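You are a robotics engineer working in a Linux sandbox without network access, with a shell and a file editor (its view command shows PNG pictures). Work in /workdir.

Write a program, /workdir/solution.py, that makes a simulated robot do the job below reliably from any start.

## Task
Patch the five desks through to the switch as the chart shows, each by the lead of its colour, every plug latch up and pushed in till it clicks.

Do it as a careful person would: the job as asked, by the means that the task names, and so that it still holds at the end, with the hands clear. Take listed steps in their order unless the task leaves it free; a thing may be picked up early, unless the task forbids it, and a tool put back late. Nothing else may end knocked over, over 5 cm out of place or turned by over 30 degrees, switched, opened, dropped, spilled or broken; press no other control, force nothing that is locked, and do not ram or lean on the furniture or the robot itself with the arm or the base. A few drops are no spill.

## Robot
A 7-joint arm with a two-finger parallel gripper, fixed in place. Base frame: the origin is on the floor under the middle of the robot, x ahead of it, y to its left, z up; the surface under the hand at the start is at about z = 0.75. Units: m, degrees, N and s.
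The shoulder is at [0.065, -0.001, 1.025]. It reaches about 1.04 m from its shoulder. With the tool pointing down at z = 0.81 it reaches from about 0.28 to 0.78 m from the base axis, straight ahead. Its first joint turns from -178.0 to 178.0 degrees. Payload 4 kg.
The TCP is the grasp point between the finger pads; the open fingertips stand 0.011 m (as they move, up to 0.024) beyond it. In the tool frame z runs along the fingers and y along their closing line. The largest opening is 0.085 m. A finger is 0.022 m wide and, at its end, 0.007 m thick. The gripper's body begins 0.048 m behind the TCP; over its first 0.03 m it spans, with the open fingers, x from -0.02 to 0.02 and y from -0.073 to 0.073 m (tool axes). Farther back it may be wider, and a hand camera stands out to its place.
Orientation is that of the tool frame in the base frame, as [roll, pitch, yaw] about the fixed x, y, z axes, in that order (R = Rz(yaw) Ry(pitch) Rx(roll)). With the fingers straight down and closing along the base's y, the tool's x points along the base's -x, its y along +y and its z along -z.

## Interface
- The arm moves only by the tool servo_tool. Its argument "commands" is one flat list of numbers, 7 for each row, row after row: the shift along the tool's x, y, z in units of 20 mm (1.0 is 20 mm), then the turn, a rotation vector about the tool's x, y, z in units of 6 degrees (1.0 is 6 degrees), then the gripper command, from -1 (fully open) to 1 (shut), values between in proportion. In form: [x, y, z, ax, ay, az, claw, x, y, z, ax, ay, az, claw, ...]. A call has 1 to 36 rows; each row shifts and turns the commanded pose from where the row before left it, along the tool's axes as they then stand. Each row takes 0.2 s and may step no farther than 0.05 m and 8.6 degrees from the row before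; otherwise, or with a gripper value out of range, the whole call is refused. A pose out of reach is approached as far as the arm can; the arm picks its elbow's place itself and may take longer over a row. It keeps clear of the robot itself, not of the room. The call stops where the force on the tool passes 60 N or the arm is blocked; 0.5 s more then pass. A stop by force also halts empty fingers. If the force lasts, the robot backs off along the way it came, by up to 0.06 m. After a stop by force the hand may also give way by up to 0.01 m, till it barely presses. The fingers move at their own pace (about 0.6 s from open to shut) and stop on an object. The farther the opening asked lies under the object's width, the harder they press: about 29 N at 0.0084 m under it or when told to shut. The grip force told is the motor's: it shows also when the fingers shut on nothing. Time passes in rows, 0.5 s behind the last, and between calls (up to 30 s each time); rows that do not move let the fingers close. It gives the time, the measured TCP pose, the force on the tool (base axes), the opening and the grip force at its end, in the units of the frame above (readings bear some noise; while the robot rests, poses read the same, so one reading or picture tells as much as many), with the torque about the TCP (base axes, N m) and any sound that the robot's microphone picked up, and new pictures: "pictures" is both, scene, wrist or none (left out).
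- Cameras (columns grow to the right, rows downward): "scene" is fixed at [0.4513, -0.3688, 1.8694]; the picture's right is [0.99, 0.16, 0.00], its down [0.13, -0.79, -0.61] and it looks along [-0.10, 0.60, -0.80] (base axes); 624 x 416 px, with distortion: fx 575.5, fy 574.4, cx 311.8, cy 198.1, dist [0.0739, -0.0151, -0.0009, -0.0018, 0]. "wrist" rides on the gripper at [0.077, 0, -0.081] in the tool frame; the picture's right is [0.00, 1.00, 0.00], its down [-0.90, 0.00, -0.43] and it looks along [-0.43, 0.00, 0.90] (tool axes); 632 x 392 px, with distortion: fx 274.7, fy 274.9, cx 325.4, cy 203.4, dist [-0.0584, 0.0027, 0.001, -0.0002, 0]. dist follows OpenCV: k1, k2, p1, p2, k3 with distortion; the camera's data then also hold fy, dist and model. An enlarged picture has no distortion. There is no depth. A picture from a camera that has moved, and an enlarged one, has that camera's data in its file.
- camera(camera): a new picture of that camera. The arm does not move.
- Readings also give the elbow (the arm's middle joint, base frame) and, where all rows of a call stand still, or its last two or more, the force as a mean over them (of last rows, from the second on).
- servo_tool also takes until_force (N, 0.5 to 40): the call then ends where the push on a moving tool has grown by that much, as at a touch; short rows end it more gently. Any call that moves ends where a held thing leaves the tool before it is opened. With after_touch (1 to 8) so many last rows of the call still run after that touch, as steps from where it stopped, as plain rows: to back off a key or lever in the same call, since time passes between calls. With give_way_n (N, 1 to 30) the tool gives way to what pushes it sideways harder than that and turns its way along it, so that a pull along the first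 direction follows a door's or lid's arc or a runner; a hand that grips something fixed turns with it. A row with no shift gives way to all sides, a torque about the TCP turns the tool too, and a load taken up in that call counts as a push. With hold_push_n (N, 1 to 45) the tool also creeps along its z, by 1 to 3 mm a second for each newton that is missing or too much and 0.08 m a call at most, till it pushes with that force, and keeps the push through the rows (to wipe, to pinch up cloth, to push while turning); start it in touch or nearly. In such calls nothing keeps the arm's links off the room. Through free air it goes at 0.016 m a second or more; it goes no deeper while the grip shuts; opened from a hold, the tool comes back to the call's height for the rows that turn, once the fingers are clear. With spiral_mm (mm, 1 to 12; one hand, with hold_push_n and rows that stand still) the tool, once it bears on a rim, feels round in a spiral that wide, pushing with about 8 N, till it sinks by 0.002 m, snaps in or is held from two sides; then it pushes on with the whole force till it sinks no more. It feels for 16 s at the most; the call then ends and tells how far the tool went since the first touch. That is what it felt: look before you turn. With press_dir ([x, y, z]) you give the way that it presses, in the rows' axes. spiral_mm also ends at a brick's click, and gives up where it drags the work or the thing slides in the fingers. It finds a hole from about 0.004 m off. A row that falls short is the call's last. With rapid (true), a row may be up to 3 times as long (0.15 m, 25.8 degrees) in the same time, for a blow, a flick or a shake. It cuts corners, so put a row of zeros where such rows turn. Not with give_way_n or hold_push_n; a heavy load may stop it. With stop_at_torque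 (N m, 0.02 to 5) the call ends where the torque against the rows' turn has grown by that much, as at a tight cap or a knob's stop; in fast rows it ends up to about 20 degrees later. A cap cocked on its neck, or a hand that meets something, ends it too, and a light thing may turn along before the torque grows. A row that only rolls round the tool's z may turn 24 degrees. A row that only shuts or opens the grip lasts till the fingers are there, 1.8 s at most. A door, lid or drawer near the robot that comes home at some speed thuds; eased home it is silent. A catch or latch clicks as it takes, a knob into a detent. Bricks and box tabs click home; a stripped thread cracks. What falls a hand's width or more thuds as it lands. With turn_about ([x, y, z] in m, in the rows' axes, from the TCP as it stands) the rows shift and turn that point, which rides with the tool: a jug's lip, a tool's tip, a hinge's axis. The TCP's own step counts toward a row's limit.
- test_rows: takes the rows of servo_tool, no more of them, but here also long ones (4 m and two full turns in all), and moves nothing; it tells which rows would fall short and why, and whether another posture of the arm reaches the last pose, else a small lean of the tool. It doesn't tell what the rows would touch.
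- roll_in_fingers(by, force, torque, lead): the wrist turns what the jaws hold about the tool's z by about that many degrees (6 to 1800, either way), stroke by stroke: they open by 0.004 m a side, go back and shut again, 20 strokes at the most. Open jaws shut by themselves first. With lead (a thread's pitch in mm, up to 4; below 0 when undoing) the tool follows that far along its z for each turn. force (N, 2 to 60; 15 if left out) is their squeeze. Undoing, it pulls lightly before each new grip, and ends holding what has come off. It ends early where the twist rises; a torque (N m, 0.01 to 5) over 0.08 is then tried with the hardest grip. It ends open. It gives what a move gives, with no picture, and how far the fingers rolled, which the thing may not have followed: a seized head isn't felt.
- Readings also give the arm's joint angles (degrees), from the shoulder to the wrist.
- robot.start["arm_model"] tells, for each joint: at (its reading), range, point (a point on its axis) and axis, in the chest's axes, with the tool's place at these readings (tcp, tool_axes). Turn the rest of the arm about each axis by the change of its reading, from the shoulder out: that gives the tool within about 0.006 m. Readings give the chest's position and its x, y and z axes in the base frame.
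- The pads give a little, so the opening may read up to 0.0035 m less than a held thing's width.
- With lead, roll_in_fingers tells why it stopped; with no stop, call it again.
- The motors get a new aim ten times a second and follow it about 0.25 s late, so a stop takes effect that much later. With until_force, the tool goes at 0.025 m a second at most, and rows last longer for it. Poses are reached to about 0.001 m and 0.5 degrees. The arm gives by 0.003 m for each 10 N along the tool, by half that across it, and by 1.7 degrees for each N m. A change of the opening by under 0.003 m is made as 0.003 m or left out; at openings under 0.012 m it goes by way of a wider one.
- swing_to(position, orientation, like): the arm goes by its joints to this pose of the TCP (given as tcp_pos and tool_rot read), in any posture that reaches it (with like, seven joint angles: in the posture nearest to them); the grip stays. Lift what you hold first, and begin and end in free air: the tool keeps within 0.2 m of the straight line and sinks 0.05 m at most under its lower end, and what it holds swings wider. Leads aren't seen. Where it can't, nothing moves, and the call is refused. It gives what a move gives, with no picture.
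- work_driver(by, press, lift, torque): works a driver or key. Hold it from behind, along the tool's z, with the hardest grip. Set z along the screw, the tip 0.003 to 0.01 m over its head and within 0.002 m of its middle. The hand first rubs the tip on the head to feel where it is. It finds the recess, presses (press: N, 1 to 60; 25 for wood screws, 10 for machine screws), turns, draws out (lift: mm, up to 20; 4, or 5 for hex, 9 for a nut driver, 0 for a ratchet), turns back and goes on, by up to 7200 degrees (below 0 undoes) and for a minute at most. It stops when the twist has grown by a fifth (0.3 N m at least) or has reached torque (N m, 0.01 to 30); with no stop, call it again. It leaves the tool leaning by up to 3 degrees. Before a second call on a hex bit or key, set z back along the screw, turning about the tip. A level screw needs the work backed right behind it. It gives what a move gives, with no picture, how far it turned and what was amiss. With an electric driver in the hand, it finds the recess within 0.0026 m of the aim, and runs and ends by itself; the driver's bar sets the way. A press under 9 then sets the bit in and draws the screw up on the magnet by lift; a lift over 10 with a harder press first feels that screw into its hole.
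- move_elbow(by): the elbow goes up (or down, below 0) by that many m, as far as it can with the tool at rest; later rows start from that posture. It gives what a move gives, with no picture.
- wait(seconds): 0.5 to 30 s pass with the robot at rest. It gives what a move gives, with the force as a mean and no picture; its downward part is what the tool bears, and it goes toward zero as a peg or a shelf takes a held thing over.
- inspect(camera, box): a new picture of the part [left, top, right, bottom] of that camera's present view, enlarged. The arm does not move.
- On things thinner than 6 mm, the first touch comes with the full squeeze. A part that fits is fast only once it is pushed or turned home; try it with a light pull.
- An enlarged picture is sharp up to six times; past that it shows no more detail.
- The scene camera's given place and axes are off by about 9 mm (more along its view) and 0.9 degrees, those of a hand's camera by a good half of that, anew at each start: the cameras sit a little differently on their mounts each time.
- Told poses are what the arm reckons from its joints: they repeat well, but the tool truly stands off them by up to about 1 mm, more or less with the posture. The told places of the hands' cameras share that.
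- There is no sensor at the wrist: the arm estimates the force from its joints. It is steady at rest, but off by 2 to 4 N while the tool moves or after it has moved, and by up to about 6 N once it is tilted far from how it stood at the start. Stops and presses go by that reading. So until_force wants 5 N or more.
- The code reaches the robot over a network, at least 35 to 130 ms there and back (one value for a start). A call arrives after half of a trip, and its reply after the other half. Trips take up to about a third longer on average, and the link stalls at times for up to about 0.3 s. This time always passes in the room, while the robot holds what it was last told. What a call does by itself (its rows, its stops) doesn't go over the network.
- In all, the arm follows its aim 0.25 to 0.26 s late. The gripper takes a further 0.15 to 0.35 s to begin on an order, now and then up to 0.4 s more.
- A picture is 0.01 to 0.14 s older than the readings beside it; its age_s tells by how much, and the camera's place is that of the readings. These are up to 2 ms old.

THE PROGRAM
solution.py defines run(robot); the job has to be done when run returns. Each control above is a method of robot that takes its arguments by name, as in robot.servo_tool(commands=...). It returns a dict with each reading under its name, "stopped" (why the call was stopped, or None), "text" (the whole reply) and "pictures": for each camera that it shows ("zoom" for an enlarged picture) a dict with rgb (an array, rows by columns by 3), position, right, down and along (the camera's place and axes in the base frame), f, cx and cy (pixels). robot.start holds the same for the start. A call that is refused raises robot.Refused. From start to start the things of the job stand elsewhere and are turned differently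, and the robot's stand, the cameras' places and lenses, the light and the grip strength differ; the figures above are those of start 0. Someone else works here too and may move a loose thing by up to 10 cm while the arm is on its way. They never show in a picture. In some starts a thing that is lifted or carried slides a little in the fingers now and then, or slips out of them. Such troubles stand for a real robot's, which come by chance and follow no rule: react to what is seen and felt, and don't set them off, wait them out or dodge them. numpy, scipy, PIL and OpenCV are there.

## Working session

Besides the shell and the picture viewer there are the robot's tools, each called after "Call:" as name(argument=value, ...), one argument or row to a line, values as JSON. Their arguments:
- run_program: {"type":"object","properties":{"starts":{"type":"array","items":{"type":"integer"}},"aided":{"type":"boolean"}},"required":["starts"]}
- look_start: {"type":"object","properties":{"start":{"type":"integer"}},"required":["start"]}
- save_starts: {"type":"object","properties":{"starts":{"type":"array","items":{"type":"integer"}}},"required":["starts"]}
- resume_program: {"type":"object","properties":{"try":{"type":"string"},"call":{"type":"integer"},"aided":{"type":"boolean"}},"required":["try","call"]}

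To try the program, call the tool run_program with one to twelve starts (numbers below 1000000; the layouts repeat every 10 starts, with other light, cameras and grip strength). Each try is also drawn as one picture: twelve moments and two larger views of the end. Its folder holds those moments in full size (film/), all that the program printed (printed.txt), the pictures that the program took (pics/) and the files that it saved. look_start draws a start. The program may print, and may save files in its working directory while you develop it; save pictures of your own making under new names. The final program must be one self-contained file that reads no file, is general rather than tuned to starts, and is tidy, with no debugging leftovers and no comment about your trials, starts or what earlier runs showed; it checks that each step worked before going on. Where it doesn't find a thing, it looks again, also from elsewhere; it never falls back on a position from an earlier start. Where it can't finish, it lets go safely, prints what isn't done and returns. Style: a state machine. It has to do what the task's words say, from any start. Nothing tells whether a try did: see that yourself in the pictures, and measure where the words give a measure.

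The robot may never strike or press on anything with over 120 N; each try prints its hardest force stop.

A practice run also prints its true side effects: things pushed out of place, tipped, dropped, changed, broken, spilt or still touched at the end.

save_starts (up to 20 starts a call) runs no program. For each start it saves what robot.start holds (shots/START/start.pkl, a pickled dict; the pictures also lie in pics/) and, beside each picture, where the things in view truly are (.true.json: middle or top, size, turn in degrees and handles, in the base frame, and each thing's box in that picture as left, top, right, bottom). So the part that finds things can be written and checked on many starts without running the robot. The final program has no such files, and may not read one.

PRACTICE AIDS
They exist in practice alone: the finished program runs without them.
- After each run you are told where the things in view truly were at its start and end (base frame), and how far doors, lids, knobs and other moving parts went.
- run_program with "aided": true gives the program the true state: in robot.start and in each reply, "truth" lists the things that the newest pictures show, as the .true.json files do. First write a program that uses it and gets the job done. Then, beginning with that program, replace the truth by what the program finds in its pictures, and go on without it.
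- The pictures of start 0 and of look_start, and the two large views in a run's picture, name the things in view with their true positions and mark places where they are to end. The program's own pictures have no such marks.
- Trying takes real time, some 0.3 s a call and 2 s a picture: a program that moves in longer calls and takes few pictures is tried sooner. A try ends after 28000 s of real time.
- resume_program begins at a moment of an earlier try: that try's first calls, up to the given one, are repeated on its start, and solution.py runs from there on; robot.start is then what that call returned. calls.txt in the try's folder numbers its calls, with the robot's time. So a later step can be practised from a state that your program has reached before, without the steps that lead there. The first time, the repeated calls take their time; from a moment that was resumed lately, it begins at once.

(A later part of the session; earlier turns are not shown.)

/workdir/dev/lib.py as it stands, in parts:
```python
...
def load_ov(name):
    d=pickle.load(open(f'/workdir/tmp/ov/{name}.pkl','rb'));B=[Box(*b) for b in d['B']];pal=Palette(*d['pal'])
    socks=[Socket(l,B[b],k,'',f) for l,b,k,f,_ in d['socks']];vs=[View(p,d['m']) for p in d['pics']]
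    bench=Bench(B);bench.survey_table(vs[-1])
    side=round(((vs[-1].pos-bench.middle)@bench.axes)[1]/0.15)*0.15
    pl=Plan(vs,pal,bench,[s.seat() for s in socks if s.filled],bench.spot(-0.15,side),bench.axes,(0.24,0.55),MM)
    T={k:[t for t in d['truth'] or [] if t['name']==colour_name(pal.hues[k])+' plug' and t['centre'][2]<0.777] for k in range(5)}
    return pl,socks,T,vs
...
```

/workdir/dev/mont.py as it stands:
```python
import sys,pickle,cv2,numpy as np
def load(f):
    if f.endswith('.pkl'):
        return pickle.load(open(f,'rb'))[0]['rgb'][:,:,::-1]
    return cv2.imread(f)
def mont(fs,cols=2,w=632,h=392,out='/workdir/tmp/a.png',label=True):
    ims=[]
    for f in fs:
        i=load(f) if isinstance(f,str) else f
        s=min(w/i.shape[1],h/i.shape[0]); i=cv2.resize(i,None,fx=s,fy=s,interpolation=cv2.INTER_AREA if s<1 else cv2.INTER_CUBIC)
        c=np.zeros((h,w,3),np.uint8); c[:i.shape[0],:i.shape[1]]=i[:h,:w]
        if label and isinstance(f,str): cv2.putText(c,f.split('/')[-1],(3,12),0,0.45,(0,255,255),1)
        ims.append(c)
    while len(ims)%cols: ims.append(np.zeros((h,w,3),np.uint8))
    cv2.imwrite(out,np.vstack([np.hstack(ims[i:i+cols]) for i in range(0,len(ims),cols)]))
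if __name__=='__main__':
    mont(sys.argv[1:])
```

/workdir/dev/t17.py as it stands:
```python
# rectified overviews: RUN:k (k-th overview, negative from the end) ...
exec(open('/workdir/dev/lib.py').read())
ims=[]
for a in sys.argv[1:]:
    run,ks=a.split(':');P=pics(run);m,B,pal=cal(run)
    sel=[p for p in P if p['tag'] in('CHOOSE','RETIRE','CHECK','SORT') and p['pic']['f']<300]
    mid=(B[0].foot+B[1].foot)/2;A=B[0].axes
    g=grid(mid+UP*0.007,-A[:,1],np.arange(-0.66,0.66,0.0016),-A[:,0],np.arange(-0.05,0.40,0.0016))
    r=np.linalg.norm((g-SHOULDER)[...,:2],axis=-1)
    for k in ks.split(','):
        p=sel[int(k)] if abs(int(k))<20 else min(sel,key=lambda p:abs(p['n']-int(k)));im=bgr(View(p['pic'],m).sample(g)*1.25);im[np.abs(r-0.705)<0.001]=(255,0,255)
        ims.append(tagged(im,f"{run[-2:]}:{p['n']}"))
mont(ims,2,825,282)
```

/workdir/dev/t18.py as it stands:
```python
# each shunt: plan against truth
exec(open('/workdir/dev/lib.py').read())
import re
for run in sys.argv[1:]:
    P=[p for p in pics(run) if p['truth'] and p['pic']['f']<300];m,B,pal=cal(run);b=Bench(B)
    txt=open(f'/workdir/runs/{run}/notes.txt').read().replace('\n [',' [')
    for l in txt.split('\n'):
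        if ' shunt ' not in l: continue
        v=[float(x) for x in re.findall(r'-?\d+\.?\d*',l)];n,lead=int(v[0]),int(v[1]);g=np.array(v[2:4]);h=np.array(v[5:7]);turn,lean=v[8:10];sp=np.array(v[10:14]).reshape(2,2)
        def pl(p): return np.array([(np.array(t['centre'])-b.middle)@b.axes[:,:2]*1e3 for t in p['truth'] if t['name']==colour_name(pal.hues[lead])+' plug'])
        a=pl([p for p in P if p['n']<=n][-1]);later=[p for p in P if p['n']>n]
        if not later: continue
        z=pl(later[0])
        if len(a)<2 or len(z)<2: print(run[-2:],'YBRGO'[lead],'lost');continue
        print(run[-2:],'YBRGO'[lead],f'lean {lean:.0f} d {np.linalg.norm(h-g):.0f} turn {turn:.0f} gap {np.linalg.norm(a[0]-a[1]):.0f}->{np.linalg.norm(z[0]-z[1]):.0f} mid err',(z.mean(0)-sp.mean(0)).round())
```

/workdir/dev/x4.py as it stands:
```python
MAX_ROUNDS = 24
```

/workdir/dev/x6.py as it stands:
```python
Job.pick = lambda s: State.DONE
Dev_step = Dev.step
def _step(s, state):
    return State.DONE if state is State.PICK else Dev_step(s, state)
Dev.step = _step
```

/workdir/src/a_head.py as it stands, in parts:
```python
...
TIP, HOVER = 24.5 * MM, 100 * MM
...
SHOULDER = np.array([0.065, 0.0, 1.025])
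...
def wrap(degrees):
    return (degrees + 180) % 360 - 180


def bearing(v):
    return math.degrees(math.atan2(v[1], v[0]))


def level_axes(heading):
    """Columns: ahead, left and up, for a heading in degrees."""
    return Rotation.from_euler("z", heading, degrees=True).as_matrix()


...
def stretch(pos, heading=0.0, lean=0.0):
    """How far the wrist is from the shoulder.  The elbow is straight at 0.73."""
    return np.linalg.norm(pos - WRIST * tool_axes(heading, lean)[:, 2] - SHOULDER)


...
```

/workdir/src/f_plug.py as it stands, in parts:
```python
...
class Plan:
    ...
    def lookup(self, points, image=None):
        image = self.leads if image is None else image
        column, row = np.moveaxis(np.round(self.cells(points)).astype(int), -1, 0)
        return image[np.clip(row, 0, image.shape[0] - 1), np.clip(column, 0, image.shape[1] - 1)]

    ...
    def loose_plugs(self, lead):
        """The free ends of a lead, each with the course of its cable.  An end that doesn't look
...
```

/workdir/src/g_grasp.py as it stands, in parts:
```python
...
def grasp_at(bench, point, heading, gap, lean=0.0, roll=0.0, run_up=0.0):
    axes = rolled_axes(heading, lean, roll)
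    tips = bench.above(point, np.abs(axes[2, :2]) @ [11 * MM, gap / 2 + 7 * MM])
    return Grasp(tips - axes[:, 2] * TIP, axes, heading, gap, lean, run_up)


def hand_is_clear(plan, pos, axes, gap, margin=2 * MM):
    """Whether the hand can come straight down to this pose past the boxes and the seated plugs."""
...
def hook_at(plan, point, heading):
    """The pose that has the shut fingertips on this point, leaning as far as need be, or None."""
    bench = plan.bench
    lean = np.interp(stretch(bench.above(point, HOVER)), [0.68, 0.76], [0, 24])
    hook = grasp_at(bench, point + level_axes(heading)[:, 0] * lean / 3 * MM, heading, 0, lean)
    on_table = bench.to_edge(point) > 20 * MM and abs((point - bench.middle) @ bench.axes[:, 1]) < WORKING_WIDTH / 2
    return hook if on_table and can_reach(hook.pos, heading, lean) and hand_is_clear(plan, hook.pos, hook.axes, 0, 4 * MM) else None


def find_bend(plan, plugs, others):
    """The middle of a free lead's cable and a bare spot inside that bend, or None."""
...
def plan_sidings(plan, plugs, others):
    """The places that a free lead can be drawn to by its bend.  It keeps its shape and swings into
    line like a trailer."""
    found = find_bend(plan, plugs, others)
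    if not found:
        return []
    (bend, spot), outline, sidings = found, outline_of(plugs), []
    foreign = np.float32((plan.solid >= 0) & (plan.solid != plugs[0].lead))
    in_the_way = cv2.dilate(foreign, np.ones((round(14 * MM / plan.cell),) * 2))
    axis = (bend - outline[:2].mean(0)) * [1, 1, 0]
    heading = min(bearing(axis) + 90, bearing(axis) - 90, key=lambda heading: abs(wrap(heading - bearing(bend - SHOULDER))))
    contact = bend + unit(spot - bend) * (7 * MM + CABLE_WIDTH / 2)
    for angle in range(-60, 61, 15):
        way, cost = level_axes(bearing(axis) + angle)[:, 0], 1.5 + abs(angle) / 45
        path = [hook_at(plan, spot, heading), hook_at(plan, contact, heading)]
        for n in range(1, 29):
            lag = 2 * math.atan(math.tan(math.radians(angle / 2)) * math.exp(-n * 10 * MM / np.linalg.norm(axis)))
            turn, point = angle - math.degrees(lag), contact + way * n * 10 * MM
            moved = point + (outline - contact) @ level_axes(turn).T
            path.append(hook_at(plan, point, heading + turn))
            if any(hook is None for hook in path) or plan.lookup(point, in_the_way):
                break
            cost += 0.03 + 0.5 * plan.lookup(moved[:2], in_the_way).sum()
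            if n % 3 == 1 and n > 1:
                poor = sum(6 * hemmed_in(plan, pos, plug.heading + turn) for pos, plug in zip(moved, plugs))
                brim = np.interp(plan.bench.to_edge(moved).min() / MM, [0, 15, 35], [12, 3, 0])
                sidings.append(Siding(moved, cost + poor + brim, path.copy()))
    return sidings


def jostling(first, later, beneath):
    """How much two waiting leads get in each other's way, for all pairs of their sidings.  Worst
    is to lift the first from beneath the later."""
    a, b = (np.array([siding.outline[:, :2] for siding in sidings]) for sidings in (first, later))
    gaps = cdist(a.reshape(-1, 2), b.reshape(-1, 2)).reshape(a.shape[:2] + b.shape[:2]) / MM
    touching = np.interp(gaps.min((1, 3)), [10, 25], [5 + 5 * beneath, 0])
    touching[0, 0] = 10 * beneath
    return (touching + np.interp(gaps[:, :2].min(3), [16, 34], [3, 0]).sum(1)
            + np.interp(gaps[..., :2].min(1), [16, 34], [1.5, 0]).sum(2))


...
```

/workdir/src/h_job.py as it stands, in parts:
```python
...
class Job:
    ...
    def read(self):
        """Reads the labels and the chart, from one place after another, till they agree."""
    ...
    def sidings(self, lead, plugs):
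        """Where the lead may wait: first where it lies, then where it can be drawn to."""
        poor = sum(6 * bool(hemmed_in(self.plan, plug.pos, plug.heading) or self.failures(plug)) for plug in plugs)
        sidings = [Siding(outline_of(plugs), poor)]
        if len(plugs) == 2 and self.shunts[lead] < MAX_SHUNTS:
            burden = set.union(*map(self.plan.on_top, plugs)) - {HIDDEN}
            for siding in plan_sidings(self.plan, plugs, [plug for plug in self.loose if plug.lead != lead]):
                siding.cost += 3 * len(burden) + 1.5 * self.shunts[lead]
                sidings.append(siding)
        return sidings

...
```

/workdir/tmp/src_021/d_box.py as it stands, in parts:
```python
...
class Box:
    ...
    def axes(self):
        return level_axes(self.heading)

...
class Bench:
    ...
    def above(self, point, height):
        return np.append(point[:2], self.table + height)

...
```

View /workdir/tmp/a.png

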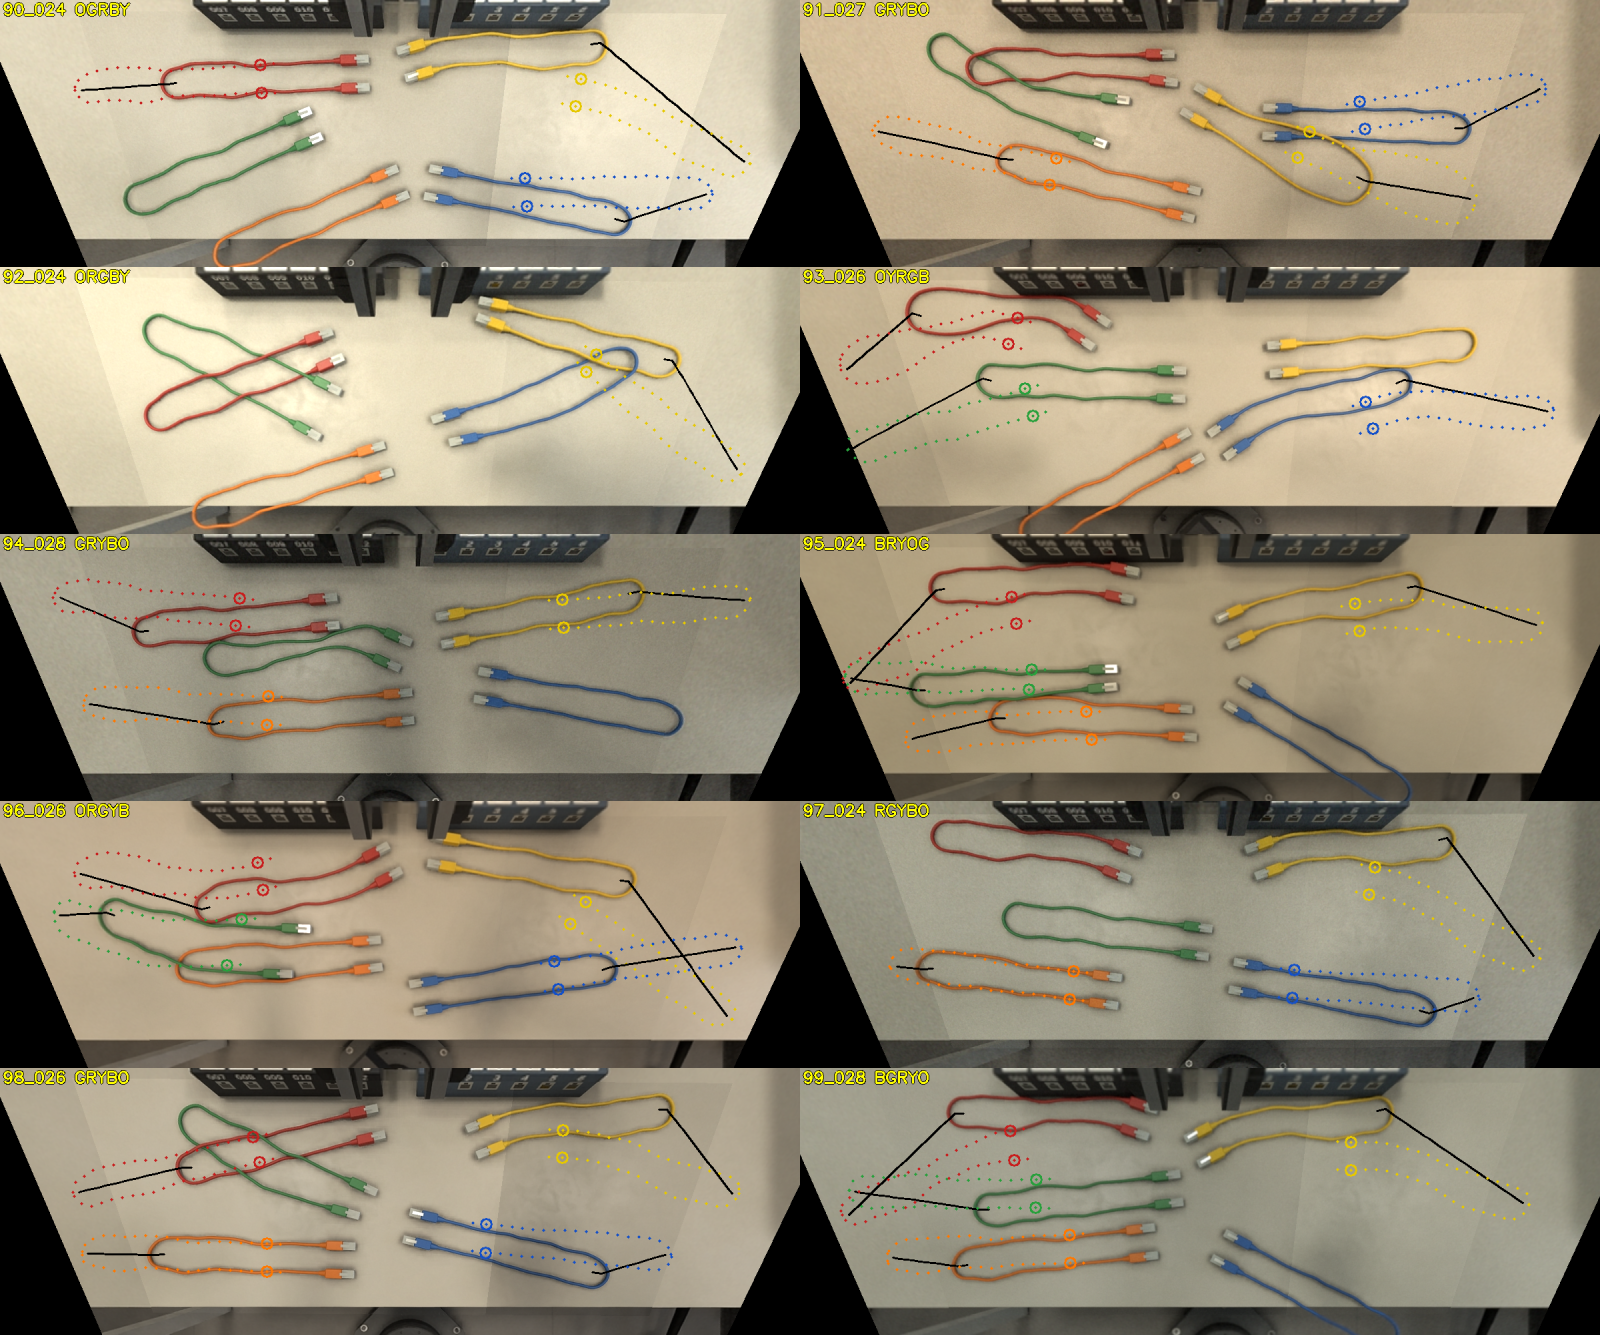

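```bash
cd /workdir && sed -i 's/\[0.68, 0.76\], \[0, 24\])/[0.68, 0.78], [0, 30])/; s/\[10, 25\], \[5 + 5 \* beneath, 0\])/[10, 25], [10, 0])/; s/level_axes(heading)\[:, 0\] \* lean \/ 3 \* MM/level_axes(heading)[:, 0] * min(lean \/ 3, 8) * MM/' src/g_grasp.py && sed -i 's/siding.cost += 3 \* len(burden)/siding.cost += 5 * len(burden)/' src/h_job.py && python3 dev/t7.py 021_start{90,91,92,93,94,95,96,97,98,99} | cut -c1-120
```

```text
90_024 OGRBY [0.0, 0.0, 1.9, 5.1, 10.1] [0.0, 0.0, 18.5, 12.1, 20.7] SHUNT R {4: 0, 3: 19, 2: 50, 1: 28, 0: 51} 2.1
91_027 GRYBO [10.0, 21.6, 4.9, 10.8, 2.1] [10.0, 21.6, 7.1, 26.4, 13.2] SHUNT O {3: 9, 2: 2, 0: 36, 1: 40, 4: 48} 2.0
92_024 ORGBY [0.0, 11.8, 17.8, 29.0, 24.8] [0.0, 11.8, 17.8, 29.0, 38.4] SHUNT Y {4: 0, 2: 39, 3: 29, 1: 3, 0: 39} 1.9
93_026 OYRGB [0.0, 5.2, 14.7, 2.8, 2.8] [0.0, 5.2, 17.9, 14.2, 19.2] SHUNT G {4: 0, 0: 39, 2: 21, 3: 45, 1: 31} 2.0
94_028 GRYBO [0.5, 3.1, 2.3, 0.5, 2.4] [0.5, 13.2, 14.1, 0.5, 20.9] SHUNT Y {3: 37, 2: 44, 0: 40, 1: 27, 4: 45} 2.3
95_024 BRGYO [0.0, 10.2, 2.0, 2.7, 7.9] [0.0, 11.0, 17.8, 15.2, 29.4] SHUNT G {1: 0, 2: 34, 3: 28, 0: 57, 4: 22} 2.0
96_026 ORYGB [11.1, 2.6, 13.1, 14.3, 2.1] [11.1, 29.5, 13.1, 26.9, 11.0] SHUNT B {4: 0, 2: 22, 0: 57, 3: 25, 1: 57} 2.1
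97_024 RGYBO [6.0, 7.6, 3.5, 2.4, 1.6] [6.0, 8.7, 18.6, 5.6, 4.2] SHUNT O {2: 0, 3: 26, 0: 50, 1: 31, 4: 15} 2.0
98_026 GRYBO [10.0, 21.0, 3.3, 2.5, 1.8] [10.0, 21.0, 22.3, 17.3, 14.3] SHUNT O {3: 27, 2: 50, 0: 37, 1: 36, 4: 36} 2.2
99_028 BGRYO [0.0, 6.8, 3.2, 3.2, 3.0] [0.0, 6.8, 17.5, 12.2, 17.4] SHUNT O {1: 0, 3: 46, 2: 37, 0: 42, 4: 33} 2.1
```

View /workdir/tmp/a.png

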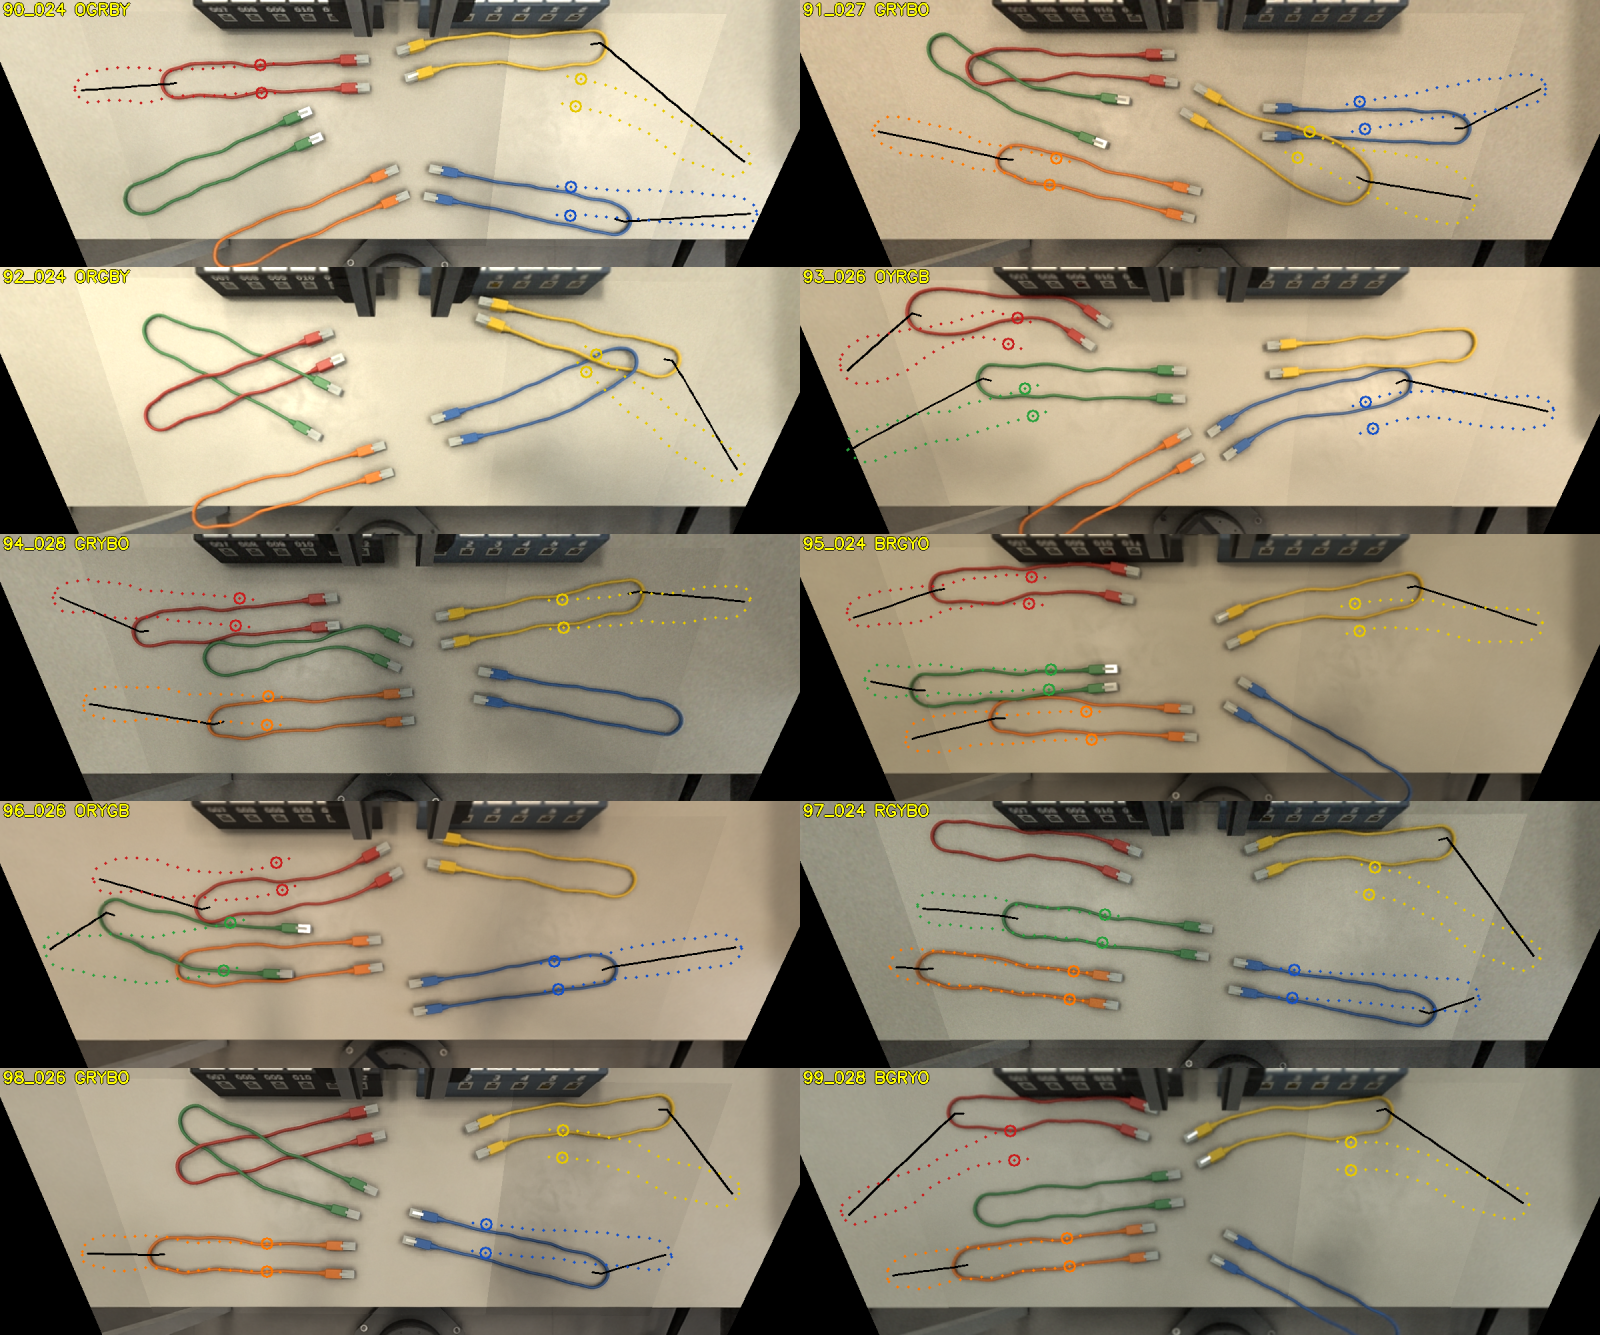

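```bash
cd /workdir && python3 - <<'EOF'
exec(open('/workdir/dev/lib.py').read())
pl,socks,T,vs=load_ov('021_start97_024');b=pl.bench
P=pl.loose_plugs(2);f=find_bend(pl,P,[]);print([len(p.cable) for p in P],f and [(x-b.middle)@b.axes for x in f])
bend,spot=f;axis=bend-(P[0].pos+P[1].pos)/2
print(bearing(axis),bearing(bend-SHOULDER),np.linalg.norm((bend-SHOULDER)[:2]))
for h in (bearing(axis)-90,bearing(axis)-75,bearing(axis)-60):
    for q in (spot,bend):
        g=grasp_at(b,q+level_axes(h)[:,0]*0.008,h,0,30);print(round(h),stretch(b.above(g.pos,HOVER),h,30).round(3),hand_is_clear(pl,g.pos,g.axes,0,0.004),end='; ')
EOF
```

```text
[144, 144] [array([-0.01,  0.4 ,  0.01]), array([-0.01,  0.38,  0.01])]
126.5558064532356 88.50375839863355 0.8437273084077738
37 0.741 True; 37 0.762 True; 52 0.709 True; 52 0.729 True; 67 0.685 True; 67 0.705 True; 
```

```bash
cd /workdir && python3 - <<'EOF'
p='src/g_grasp.py';s=open(p).read()
s=s.replace('''    """The pose that has the shut fingertips on this point, leaning as far as need be, or None."""
    bench = plan.bench
    lean = np.interp(stretch(bench.above(point, HOVER)), [0.68, 0.78], [0, 30])
''','''    """The pose that has the shut fingertips on this point, or None.  Far out they lean, and then
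    turn away from the robot."""
    bench = plan.bench
    lean, turn = (np.interp(stretch(bench.above(point, HOVER)), span, [0, 30]) for span in ([0.68, 0.78], [0.78, 0.85]))
    heading += np.clip(wrap(bearing(point - SHOULDER) - heading), -turn, turn)
''')
s=s.replace('''            if any(hook is None for hook in path) or plan.lookup(point, in_the_way):
                break
''','''            # Leaning along their way, the fingertips would ride up on the cable.
            if any(hook is None for hook in path) or path[-1].axes[:, 2] @ way > 0.1 or plan.lookup(point, in_the_way):
                break
''')
open(p,'w').write(s)
p='dev/x6.py';s=open(p).read()
open(p,'w').write(s+"print = lambda *a, _p=print, **k: _p(*a, **k) if k else None\n")
EOF
python3 dev/t7.py 021_start{93,94,95,97} | cut -c1-140; ./build.sh dev/hook.py dev/trace.py dev/x6.py && python3 -c "import solution"
```

```text
93_026 OYRGB [0.0, 5.2, 14.7, 2.8, 2.8] [0.0, 5.2, 17.9, 14.2, 19.2] SHUNT G {4: 0, 0: 35, 2: 16, 3: 45, 1: 31} 2.0
94_028 GRYBO [2.2, 4.7, 2.3, 0.5, 2.4] [2.2, 13.2, 14.1, 0.5, 20.9] SHUNT Y {3: 37, 2: 35, 0: 31, 1: 25, 4: 45} 2.2
95_024 BRGYO [0.0, 10.2, 2.0, 2.7, 7.9] [0.0, 11.0, 17.8, 15.2, 29.4] SHUNT G {1: 0, 2: 25, 3: 22, 0: 47, 4: 22} 1.9
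97_024 GRYBO [0.0, 8.8, 3.5, 2.4, 1.6] [0.0, 18.0, 18.6, 5.6, 4.2] SHUNT O {3: 20, 2: 12, 0: 40, 1: 31, 4: 15} 1.9
```

Call:
run_program(
  starts=[91,92,94,95,96,97],
  aided=true,
)

```text
start 91: the program ran to its end; ended at 107 s after 52 calls; force stops 0; side effects: none; picture: runs/023_start91/film.png
truly, at the start (base frame, m): yellow patch lead middle [0.483, 0.253, 0.754]; yellow plug middle [0.414, 0.399, 0.756], turned 16.0 degrees; yellow plug middle [0.454, 0.41, 0.756], turned 16.0 degrees; blue patch lead middle [0.61, 0.191, 0.753]; blue plug middle [0.484, 0.293, 0.756], turned 44.0 degrees; blue plug middle [0.514, 0.322, 0.756], turned 44.0 degrees; red patch lead middle [0.318, 0.61, 0.754]; red plug middle [0.416, 0.478, 0.756], turned -143.0 degrees; red plug middle [0.44, 0.51, 0.756], turned -135.0 degrees; green patch lead middle [0.246, 0.644, 0.754]; green plug middle [0.28, 0.49, 0.756], turned -155.0 degrees; green plug middle [0.346, 0.51, 0.756], turned -142.0 degrees; orange patch lead middle [0.226, 0.466, 0.753]; orange plug middle [0.292, 0.318, 0.756], turned -149.0 degrees; orange plug middle [0.327, 0.34, 0.756], turned -148.0 degrees
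truly, at the end (base frame, m): yellow patch lead middle [0.562, 0.117, 0.753]; yellow plug middle [0.468, 0.254, 0.756], turned 26.0 degrees; yellow plug middle [0.524, 0.272, 0.757], turned 18.0 degrees; blue patch lead middle [0.613, 0.188, 0.753]; blue plug middle [0.485, 0.292, 0.756], turned 43.0 degrees; blue plug middle [0.52, 0.316, 0.756], turned 46.0 degrees; red patch lead middle [0.318, 0.61, 0.754]; red plug middle [0.416, 0.478, 0.756], turned -143.0 degrees; red plug middle [0.44, 0.51, 0.756], turned -135.0 degrees; green patch lead middle [0.246, 0.644, 0.754]; green plug middle [0.28, 0.49, 0.756], turned -155.0 degrees; green plug middle [0.346, 0.51, 0.756], turned -142.0 degrees; orange patch lead middle [0.13, 0.629, 0.753]; orange plug middle [0.195, 0.483, 0.756], turned -147.0 degrees; orange plug middle [0.235, 0.503, 0.756], turned -147.0 degrees

start 92: the program ran to its end; ended at 74 s after 37 calls; force stops 0; side effects: none; picture: runs/023_start92/film.png
truly, at the start (base frame, m): yellow patch lead middle [0.67, 0.162, 0.754]; yellow plug middle [0.58, 0.294, 0.756], turned 25.0 degrees; yellow plug middle [0.604, 0.31, 0.756], turned 33.0 degrees; blue patch lead middle [0.577, 0.153, 0.754]; blue plug middle [0.429, 0.2, 0.756], turned 57.0 degrees; blue plug middle [0.436, 0.244, 0.756], turned 62.0 degrees; red patch lead middle [0.224, 0.513, 0.755]; red plug middle [0.362, 0.427, 0.756], turned -112.0 degrees; red plug middle [0.378, 0.467, 0.757], turned -115.0 degrees; green patch lead middle [0.252, 0.547, 0.753]; green plug middle [0.269, 0.382, 0.756], turned -164.0 degrees; green plug middle [0.337, 0.407, 0.758], turned -161.0 degrees; orange patch lead middle [0.163, 0.35, 0.752]; orange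 plug middle [0.294, 0.256, 0.756], turned -118.0 degrees; orange plug middle [0.314, 0.293, 0.756], turned -118.0 degrees; patch chart middle [0.672, 0.562, 0.883], turned -45.0 degrees
truly, at the end (base frame, m): yellow patch lead middle [0.669, -0.011, 0.753]; yellow plug middle [0.626, 0.146, 0.756], turned 8.0 degrees; yellow plug middle [0.669, 0.151, 0.756], turned 8.0 degrees; blue patch lead middle [0.574, 0.107, 0.753]; blue plug middle [0.437, 0.197, 0.756], turned 53.0 degrees; blue plug middle [0.472, 0.229, 0.756], turned 51.0 degrees; red patch lead middle [0.224, 0.513, 0.755]; red plug middle [0.362, 0.427, 0.756], turned -112.0 degrees; red plug middle [0.378, 0.467, 0.757], turned -115.0 degrees; green patch lead middle [0.252, 0.547, 0.753]; green plug middle [0.269, 0.382, 0.756], turned -164.0 degrees; green plug middle [0.337, 0.407, 0.758], turned -161.0 degrees; orange patch lead middle [0.163, 0.35, 0.752]; orange plug middle [0.294, 0.256, 0.756], turned -118.0 degrees; orange plug middle [0.314, 0.293, 0.756], turned -118.0 degrees

start 94: the program ran to its end; ended at 167 s after 80 calls; force stops 0; side effects: none; picture: runs/023_start94/film.png
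truly, at the start (base frame, m): yellow patch lead middle [0.635, 0.203, 0.753]; yellow plug middle [0.49, 0.276, 0.756], turned 56.0 degrees; yellow plug middle [0.514, 0.311, 0.756], turned 56.0 degrees; blue patch lead middle [0.571, 0.059, 0.753]; blue plug middle [0.461, 0.178, 0.756], turned 35.0 degrees; blue plug middle [0.495, 0.202, 0.756], turned 35.0 degrees; red patch lead middle [0.252, 0.555, 0.753]; red plug middle [0.362, 0.436, 0.756], turned -130.0 degrees; red plug middle [0.389, 0.468, 0.756], turned -130.0 degrees; green patch lead middle [0.301, 0.451, 0.753]; green plug middle [0.39, 0.334, 0.756], turned -159.0 degrees; green plug middle [0.429, 0.349, 0.756], turned -159.0 degrees; orange patch lead middle [0.232, 0.377, 0.753]; orange plug middle [0.34, 0.257, 0.756], turned -130.0 degrees; orange plug middle [0.367, 0.289, 0.756], turned -130.0 degrees
truly, at the end (base frame, m): yellow patch lead middle [0.752, 0.092, 0.753]; yellow plug middle [0.615, 0.177, 0.756], turned 50.0 degrees; yellow plug middle [0.641, 0.212, 0.756], turned 50.0 degrees; blue patch lead middle [0.571, 0.059, 0.753]; blue plug middle [0.461, 0.178, 0.756], turned 35.0 degrees; blue plug middle [0.495, 0.202, 0.756], turned 35.0 degrees; red patch lead middle [0.185, 0.627, 0.753]; red plug middle [0.284, 0.502, 0.756], turned -133.0 degrees; red plug middle [0.318, 0.53, 0.756], turned -133.0 degrees; green patch lead middle [0.239, 0.485, 0.753]; green plug middle [0.339, 0.375, 0.756], turned -150.0 degrees; green plug middle [0.375, 0.391, 0.756], turned -154.0 degrees; orange patch lead middle [0.085, 0.499, 0.753]; orange plug middle [0.194, 0.379, 0.756], turned -130.0 degrees; orange plug middle [0.223, 0.415, 0.756], turned -129.0 degrees

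start 95: the program ran to its end; ended at 161 s after 76 calls; force stops 0; side effects: none; picture: runs/023_start95/film.png
truly, at the start (base frame, m): yellow patch lead middle [0.603, -0.126, 0.753]; yellow plug middle [0.546, 0.02, 0.756], turned 24.0 degrees; yellow plug middle [0.584, 0.037, 0.756], turned 24.0 degrees; blue patch lead middle [0.37, -0.124, 0.752]; blue plug middle [0.434, 0.024, 0.756], turned -31.0 degrees; blue plug middle [0.47, 0.003, 0.756], turned -31.0 degrees; red patch lead middle [0.632, 0.365, 0.753]; red plug middle [0.608, 0.21, 0.756], turned 169.0 degrees; red plug middle [0.649, 0.202, 0.756], turned 169.0 degrees; green patch lead middle [0.475, 0.395, 0.754]; green plug middle [0.472, 0.235, 0.756], turned -175.0 degrees; green plug middle [0.499, 0.234, 0.756], turned -178.0 degrees; orange patch lead middle [0.427, 0.279, 0.753]; orange plug middle [0.399, 0.116, 0.756], turned 177.0 degrees; orange plug middle [0.441, 0.122, 0.756], turned 176.0 degrees
truly, at the end (base frame, m): yellow patch lead middle [0.575, -0.306, 0.753]; yellow plug middle [0.559, -0.151, 0.756], turned 7.0 degrees; yellow plug middle [0.6, -0.143, 0.756], turned 7.0 degrees; blue patch lead middle [0.37, -0.124, 0.752]; blue plug middle [0.434, 0.024, 0.756], turned -31.0 degrees; blue plug middle [0.47, 0.003, 0.756], turned -31.0 degrees; red patch lead middle [0.606, 0.488, 0.753]; red plug middle [0.6, 0.331, 0.756], turned 176.0 degrees; red plug middle [0.641, 0.327, 0.756], turned 177.0 degrees; green patch lead middle [0.481, 0.462, 0.753]; green plug middle [0.468, 0.304, 0.756], turned -177.0 degrees; green plug middle [0.497, 0.299, 0.756], turned -180.0 degrees; orange patch lead middle [0.406, 0.438, 0.753]; orange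 plug middle [0.402, 0.274, 0.756], turned -175.0 degrees; orange plug middle [0.445, 0.284, 0.756], turned -174.0 degrees

start 96: the program ran to its end; ended at 134 s after 65 calls; force stops 0; side effects: none; picture: runs/023_start96/film.png
truly, at the start (base frame, m): yellow patch lead middle [0.563, 0.216, 0.753]; yellow plug middle [0.451, 0.333, 0.756], turned 36.0 degrees; yellow plug middle [0.485, 0.358, 0.756], turned 36.0 degrees; blue patch lead middle [0.427, 0.118, 0.753]; blue plug middle [0.285, 0.196, 0.756], turned 54.0 degrees; blue plug middle [0.31, 0.23, 0.756], turned 54.0 degrees; red patch lead middle [0.245, 0.482, 0.753]; red plug middle [0.376, 0.382, 0.756], turned -108.0 degrees; red plug middle [0.389, 0.422, 0.756], turned -108.0 degrees; green patch lead middle [0.097, 0.541, 0.754]; green plug middle [0.158, 0.399, 0.756], turned -136.0 degrees; green plug middle [0.225, 0.428, 0.756], turned -137.0 degrees; orange patch lead middle [0.151, 0.429, 0.753]; orange plug middle [0.258, 0.309, 0.756], turned -128.0 degrees; orange plug middle [0.286, 0.34, 0.756], turned -132.0 degrees
truly, at the end (base frame, m): yellow patch lead middle [0.563, 0.216, 0.753]; yellow plug middle [0.451, 0.333, 0.756], turned 36.0 degrees; yellow plug middle [0.485, 0.358, 0.756], turned 36.0 degrees; blue patch lead middle [0.587, 0.011, 0.753]; blue plug middle [0.443, 0.09, 0.756], turned 55.0 degrees; blue plug middle [0.474, 0.123, 0.756], turned 54.0 degrees; red patch lead middle [0.184, 0.556, 0.753]; red plug middle [0.296, 0.436, 0.756], turned -119.0 degrees; red plug middle [0.316, 0.473, 0.756], turned -119.0 degrees; green patch lead middle [0.025, 0.585, 0.754]; green plug middle [0.119, 0.454, 0.756], turned -137.0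 degrees; green plug middle [0.162, 0.494, 0.756], turned -132.0 degrees; orange patch lead middle [0.151, 0.429, 0.753]; orange plug middle [0.258, 0.309, 0.756], turned -128.0 degrees; orange plug middle [0.286, 0.34, 0.756], turned -132.0 degrees

start 97: the program ran to its end; ended at 153 s after 77 calls; force stops 0; side effects: none; picture: runs/023_start97/film.png
truly, at the start (base frame, m): yellow patch lead middle [0.537, 0.365, 0.753]; yellow plug middle [0.403, 0.443, 0.756], turned 65.0 degrees; yellow plug middle [0.421, 0.481, 0.756], turned 65.0 degrees; blue patch lead middle [0.356, 0.221, 0.753]; blue plug middle [0.247, 0.341, 0.756], turned 35.0 degrees; blue plug middle [0.282, 0.365, 0.756], turned 35.0 degrees; red patch lead middle [0.162, 0.746, 0.753]; red plug middle [0.233, 0.607, 0.756], turned -156.0 degrees; red plug middle [0.272, 0.624, 0.756], turned -156.0 degrees; green patch lead middle [0.148, 0.579, 0.753]; green plug middle [0.229, 0.439, 0.756], turned -142.0 degrees; green plug middle [0.262, 0.465, 0.756], turned -142.0 degrees; orange patch lead middle [0.001, 0.623, 0.753]; orange plug middle [0.082, 0.483, 0.756], turned -143.0 degrees; orange plug middle [0.115, 0.509, 0.756], turned -143.0 degrees
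truly, at the end (base frame, m): yellow patch lead middle [0.555, 0.183, 0.753]; yellow plug middle [0.486, 0.321, 0.756], turned 31.0 degrees; yellow plug middle [0.518, 0.344, 0.756], turned 31.0 degrees; blue patch lead middle [0.387, 0.197, 0.753]; blue plug middle [0.27, 0.309, 0.756], turned 38.0 degrees; blue plug middle [0.304, 0.335, 0.756], turned 38.0 degrees; red patch lead middle [0.088, 0.78, 0.753]; red plug middle [0.191, 0.661, 0.756], turned -142.0 degrees; red plug middle [0.222, 0.686, 0.756], turned -142.0 degrees; green patch lead middle [0.148, 0.579, 0.753]; green plug middle [0.229, 0.439, 0.756], turned -142.0 degrees; green plug middle [0.262, 0.465, 0.756], turned -142.0 degrees; orange patch lead middle [-0.022, 0.652, 0.753]; orange plug middle [0.058, 0.512, 0.756], turned -143.0 degrees; orange plug middle [0.093, 0.537, 0.756], turned -142.0 degrees
```

```bash
cd /workdir && python3 dev/t17.py $(for k in 91 92 94 95 96 97; do echo 023_start$k:-1; done) && python3 dev/t18.py $(cd runs; ls -d 023*) && grep -h "STOP\|SHORT\|heard\|EXC" runs/023*/notes.txt | cut -c1-120; for k in 91 92 94 95 96 97; do grep order runs/023_start$k/notes.txt | tail -1 | cut -c1-140; done
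```

```text
91 O lean 17 d 205 turn 0 gap 41->45 mid err [ 3. -7.]
91 Y lean 0 d 172 turn 7 gap 41->59 mid err [6. 4.]
92 Y lean 0 d 200 turn -21 gap 29->43 mid err [ 7. -0.]
94 G lean 0 d 82 turn 3 gap 42->39 mid err [-2. -5.]
94 R lean 11 d 114 turn -5 gap 42->44 mid err [-1. -4.]
94 Y lean 30 d 175 turn -9 gap 42->44 mid err [-1.  4.]
94 O lean 0 d 205 turn 0 gap 42->46 mid err [ 5. -3.]
95 G lean 14 d 82 turn -3 gap 27->29 mid err [-1. -8.]
95 Y lean 0 d 201 turn -15 gap 42->42 mid err [1. 5.]
95 R lean 30 d 142 turn 17 gap 42->41 mid err [  2. -10.]
95 O lean 0 d 173 turn 7 gap 42->44 mid err [12. -3.]
96 B lean 0 d 203 turn 0 gap 42->45 mid err [7. 3.]
96 R lean 0 d 111 turn -9 gap 42->42 mid err [-4. -2.]
96 G lean 2 d 108 turn 13 gap 72->59 mid err [ 1. -6.]
97 O lean 27 d 55 turn 0 gap 42->43 mid err [-2. -8.]
97 B lean 0 d 52 turn 4 gap 42->43 mid err [-1.  4.]
97 Y lean 0 d 227 turn -31 gap 42->39 mid err [9. 3.]
97 R lean 30 d 107 turn 19 gap 43->40 mid err [  5. -11.]
   [9] SHORT ['row 11 (row 11: joint 4 at its end (1 is at the shoulder); short by 0.004 m and 3.0 degree']
   [11] SHORT ['row 17 (row 17: joint 4 at its end (1 is at the shoulder); short by 0.003 m and 7.0 degree']
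   [5] SHORT ["row 3 (row 3: the arm would meet the robot's body; short by 0.008 m and 1.0 degrees)"]
   [7] SHORT ['row 11 (row 11: joint 4 at its end (1 is at the shoulder); short by 0.007 m and 6.0 degree']
   [9] SHORT ['row 12 (row 12: joint 4 at its end (1 is at the shoulder); short by 0.003 m and 7.0 degree']
    [52] order 3 0 1 2 4 [10.1, 3.8, 10.1, 25.2, 0.0] [10.1, 3.8, 10.1, 25.2, 0.0] [set(), {0}, {3}, {2}, set()]
    [37] order 4 2 3 0 1 [0.0, 12.2, 18.2, 10.0, 23.0] [0.0, 12.2, 18.2, 10.0, 23.0] [{1}, {0}, {3}, {2}, set()]
    [80] order 3 2 0 1 4 [0.2, 0.2, 0.0, 0.6, 0.0] [0.2, 0.2, 0.0, 0.6, 0.0] [set(), set(), set(), set(), set()]
    [76] order 1 2 3 0 4 [0.0, 8.4, 1.9, 0.0, 1.9] [0.0, 8.4, 1.9, 0.0, 1.9] [set(), set(), set(), set(), set()]
    [65] order 4 2 0 3 1 [10.9, 0.0, 13.1, 10.9, 0.0] [10.9, 0.0, 13.1, 10.9, 0.0] [set(), set(), set(), set(), {3}]
    [76] order 3 2 0 1 4 [0.0, 6.0, 0.0, 0.0, 0.0] [0.0, 6.0, 0.0, 0.0, 0.0] [set(), set(), set(), set(), set()]
```

View /workdir/tmp/a.png

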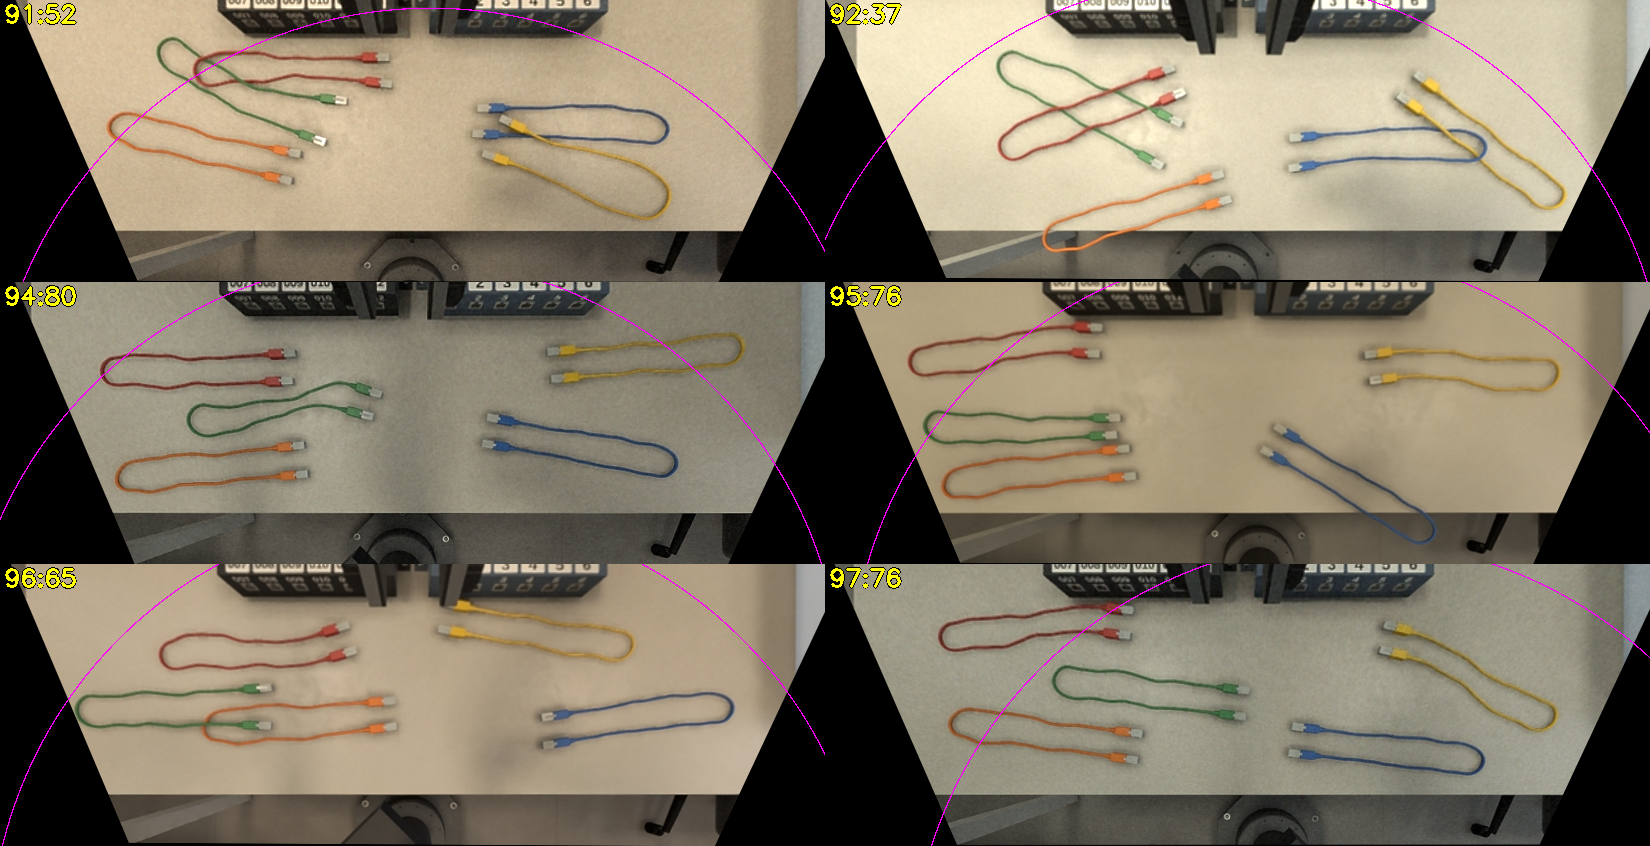

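```bash
cd /workdir && sed -i 's/touching\[0, 0\] = 10 \* beneath/touching[0, 0] = 14 * beneath/; s/\[10, 25\], \[10, 0\])/[10, 25], [10 + 4 * beneath, 0])/' src/g_grasp.py && echo "MAX_ROUNDS = 28" > dev/x4.py && ./build.sh dev/hook.py dev/trace.py dev/x4.py && python3 -c "import solution" && python3 -m pyflakes solution.py 2>/dev/null | head; cp -r src tmp/src_024
```

```text
(no output)
```

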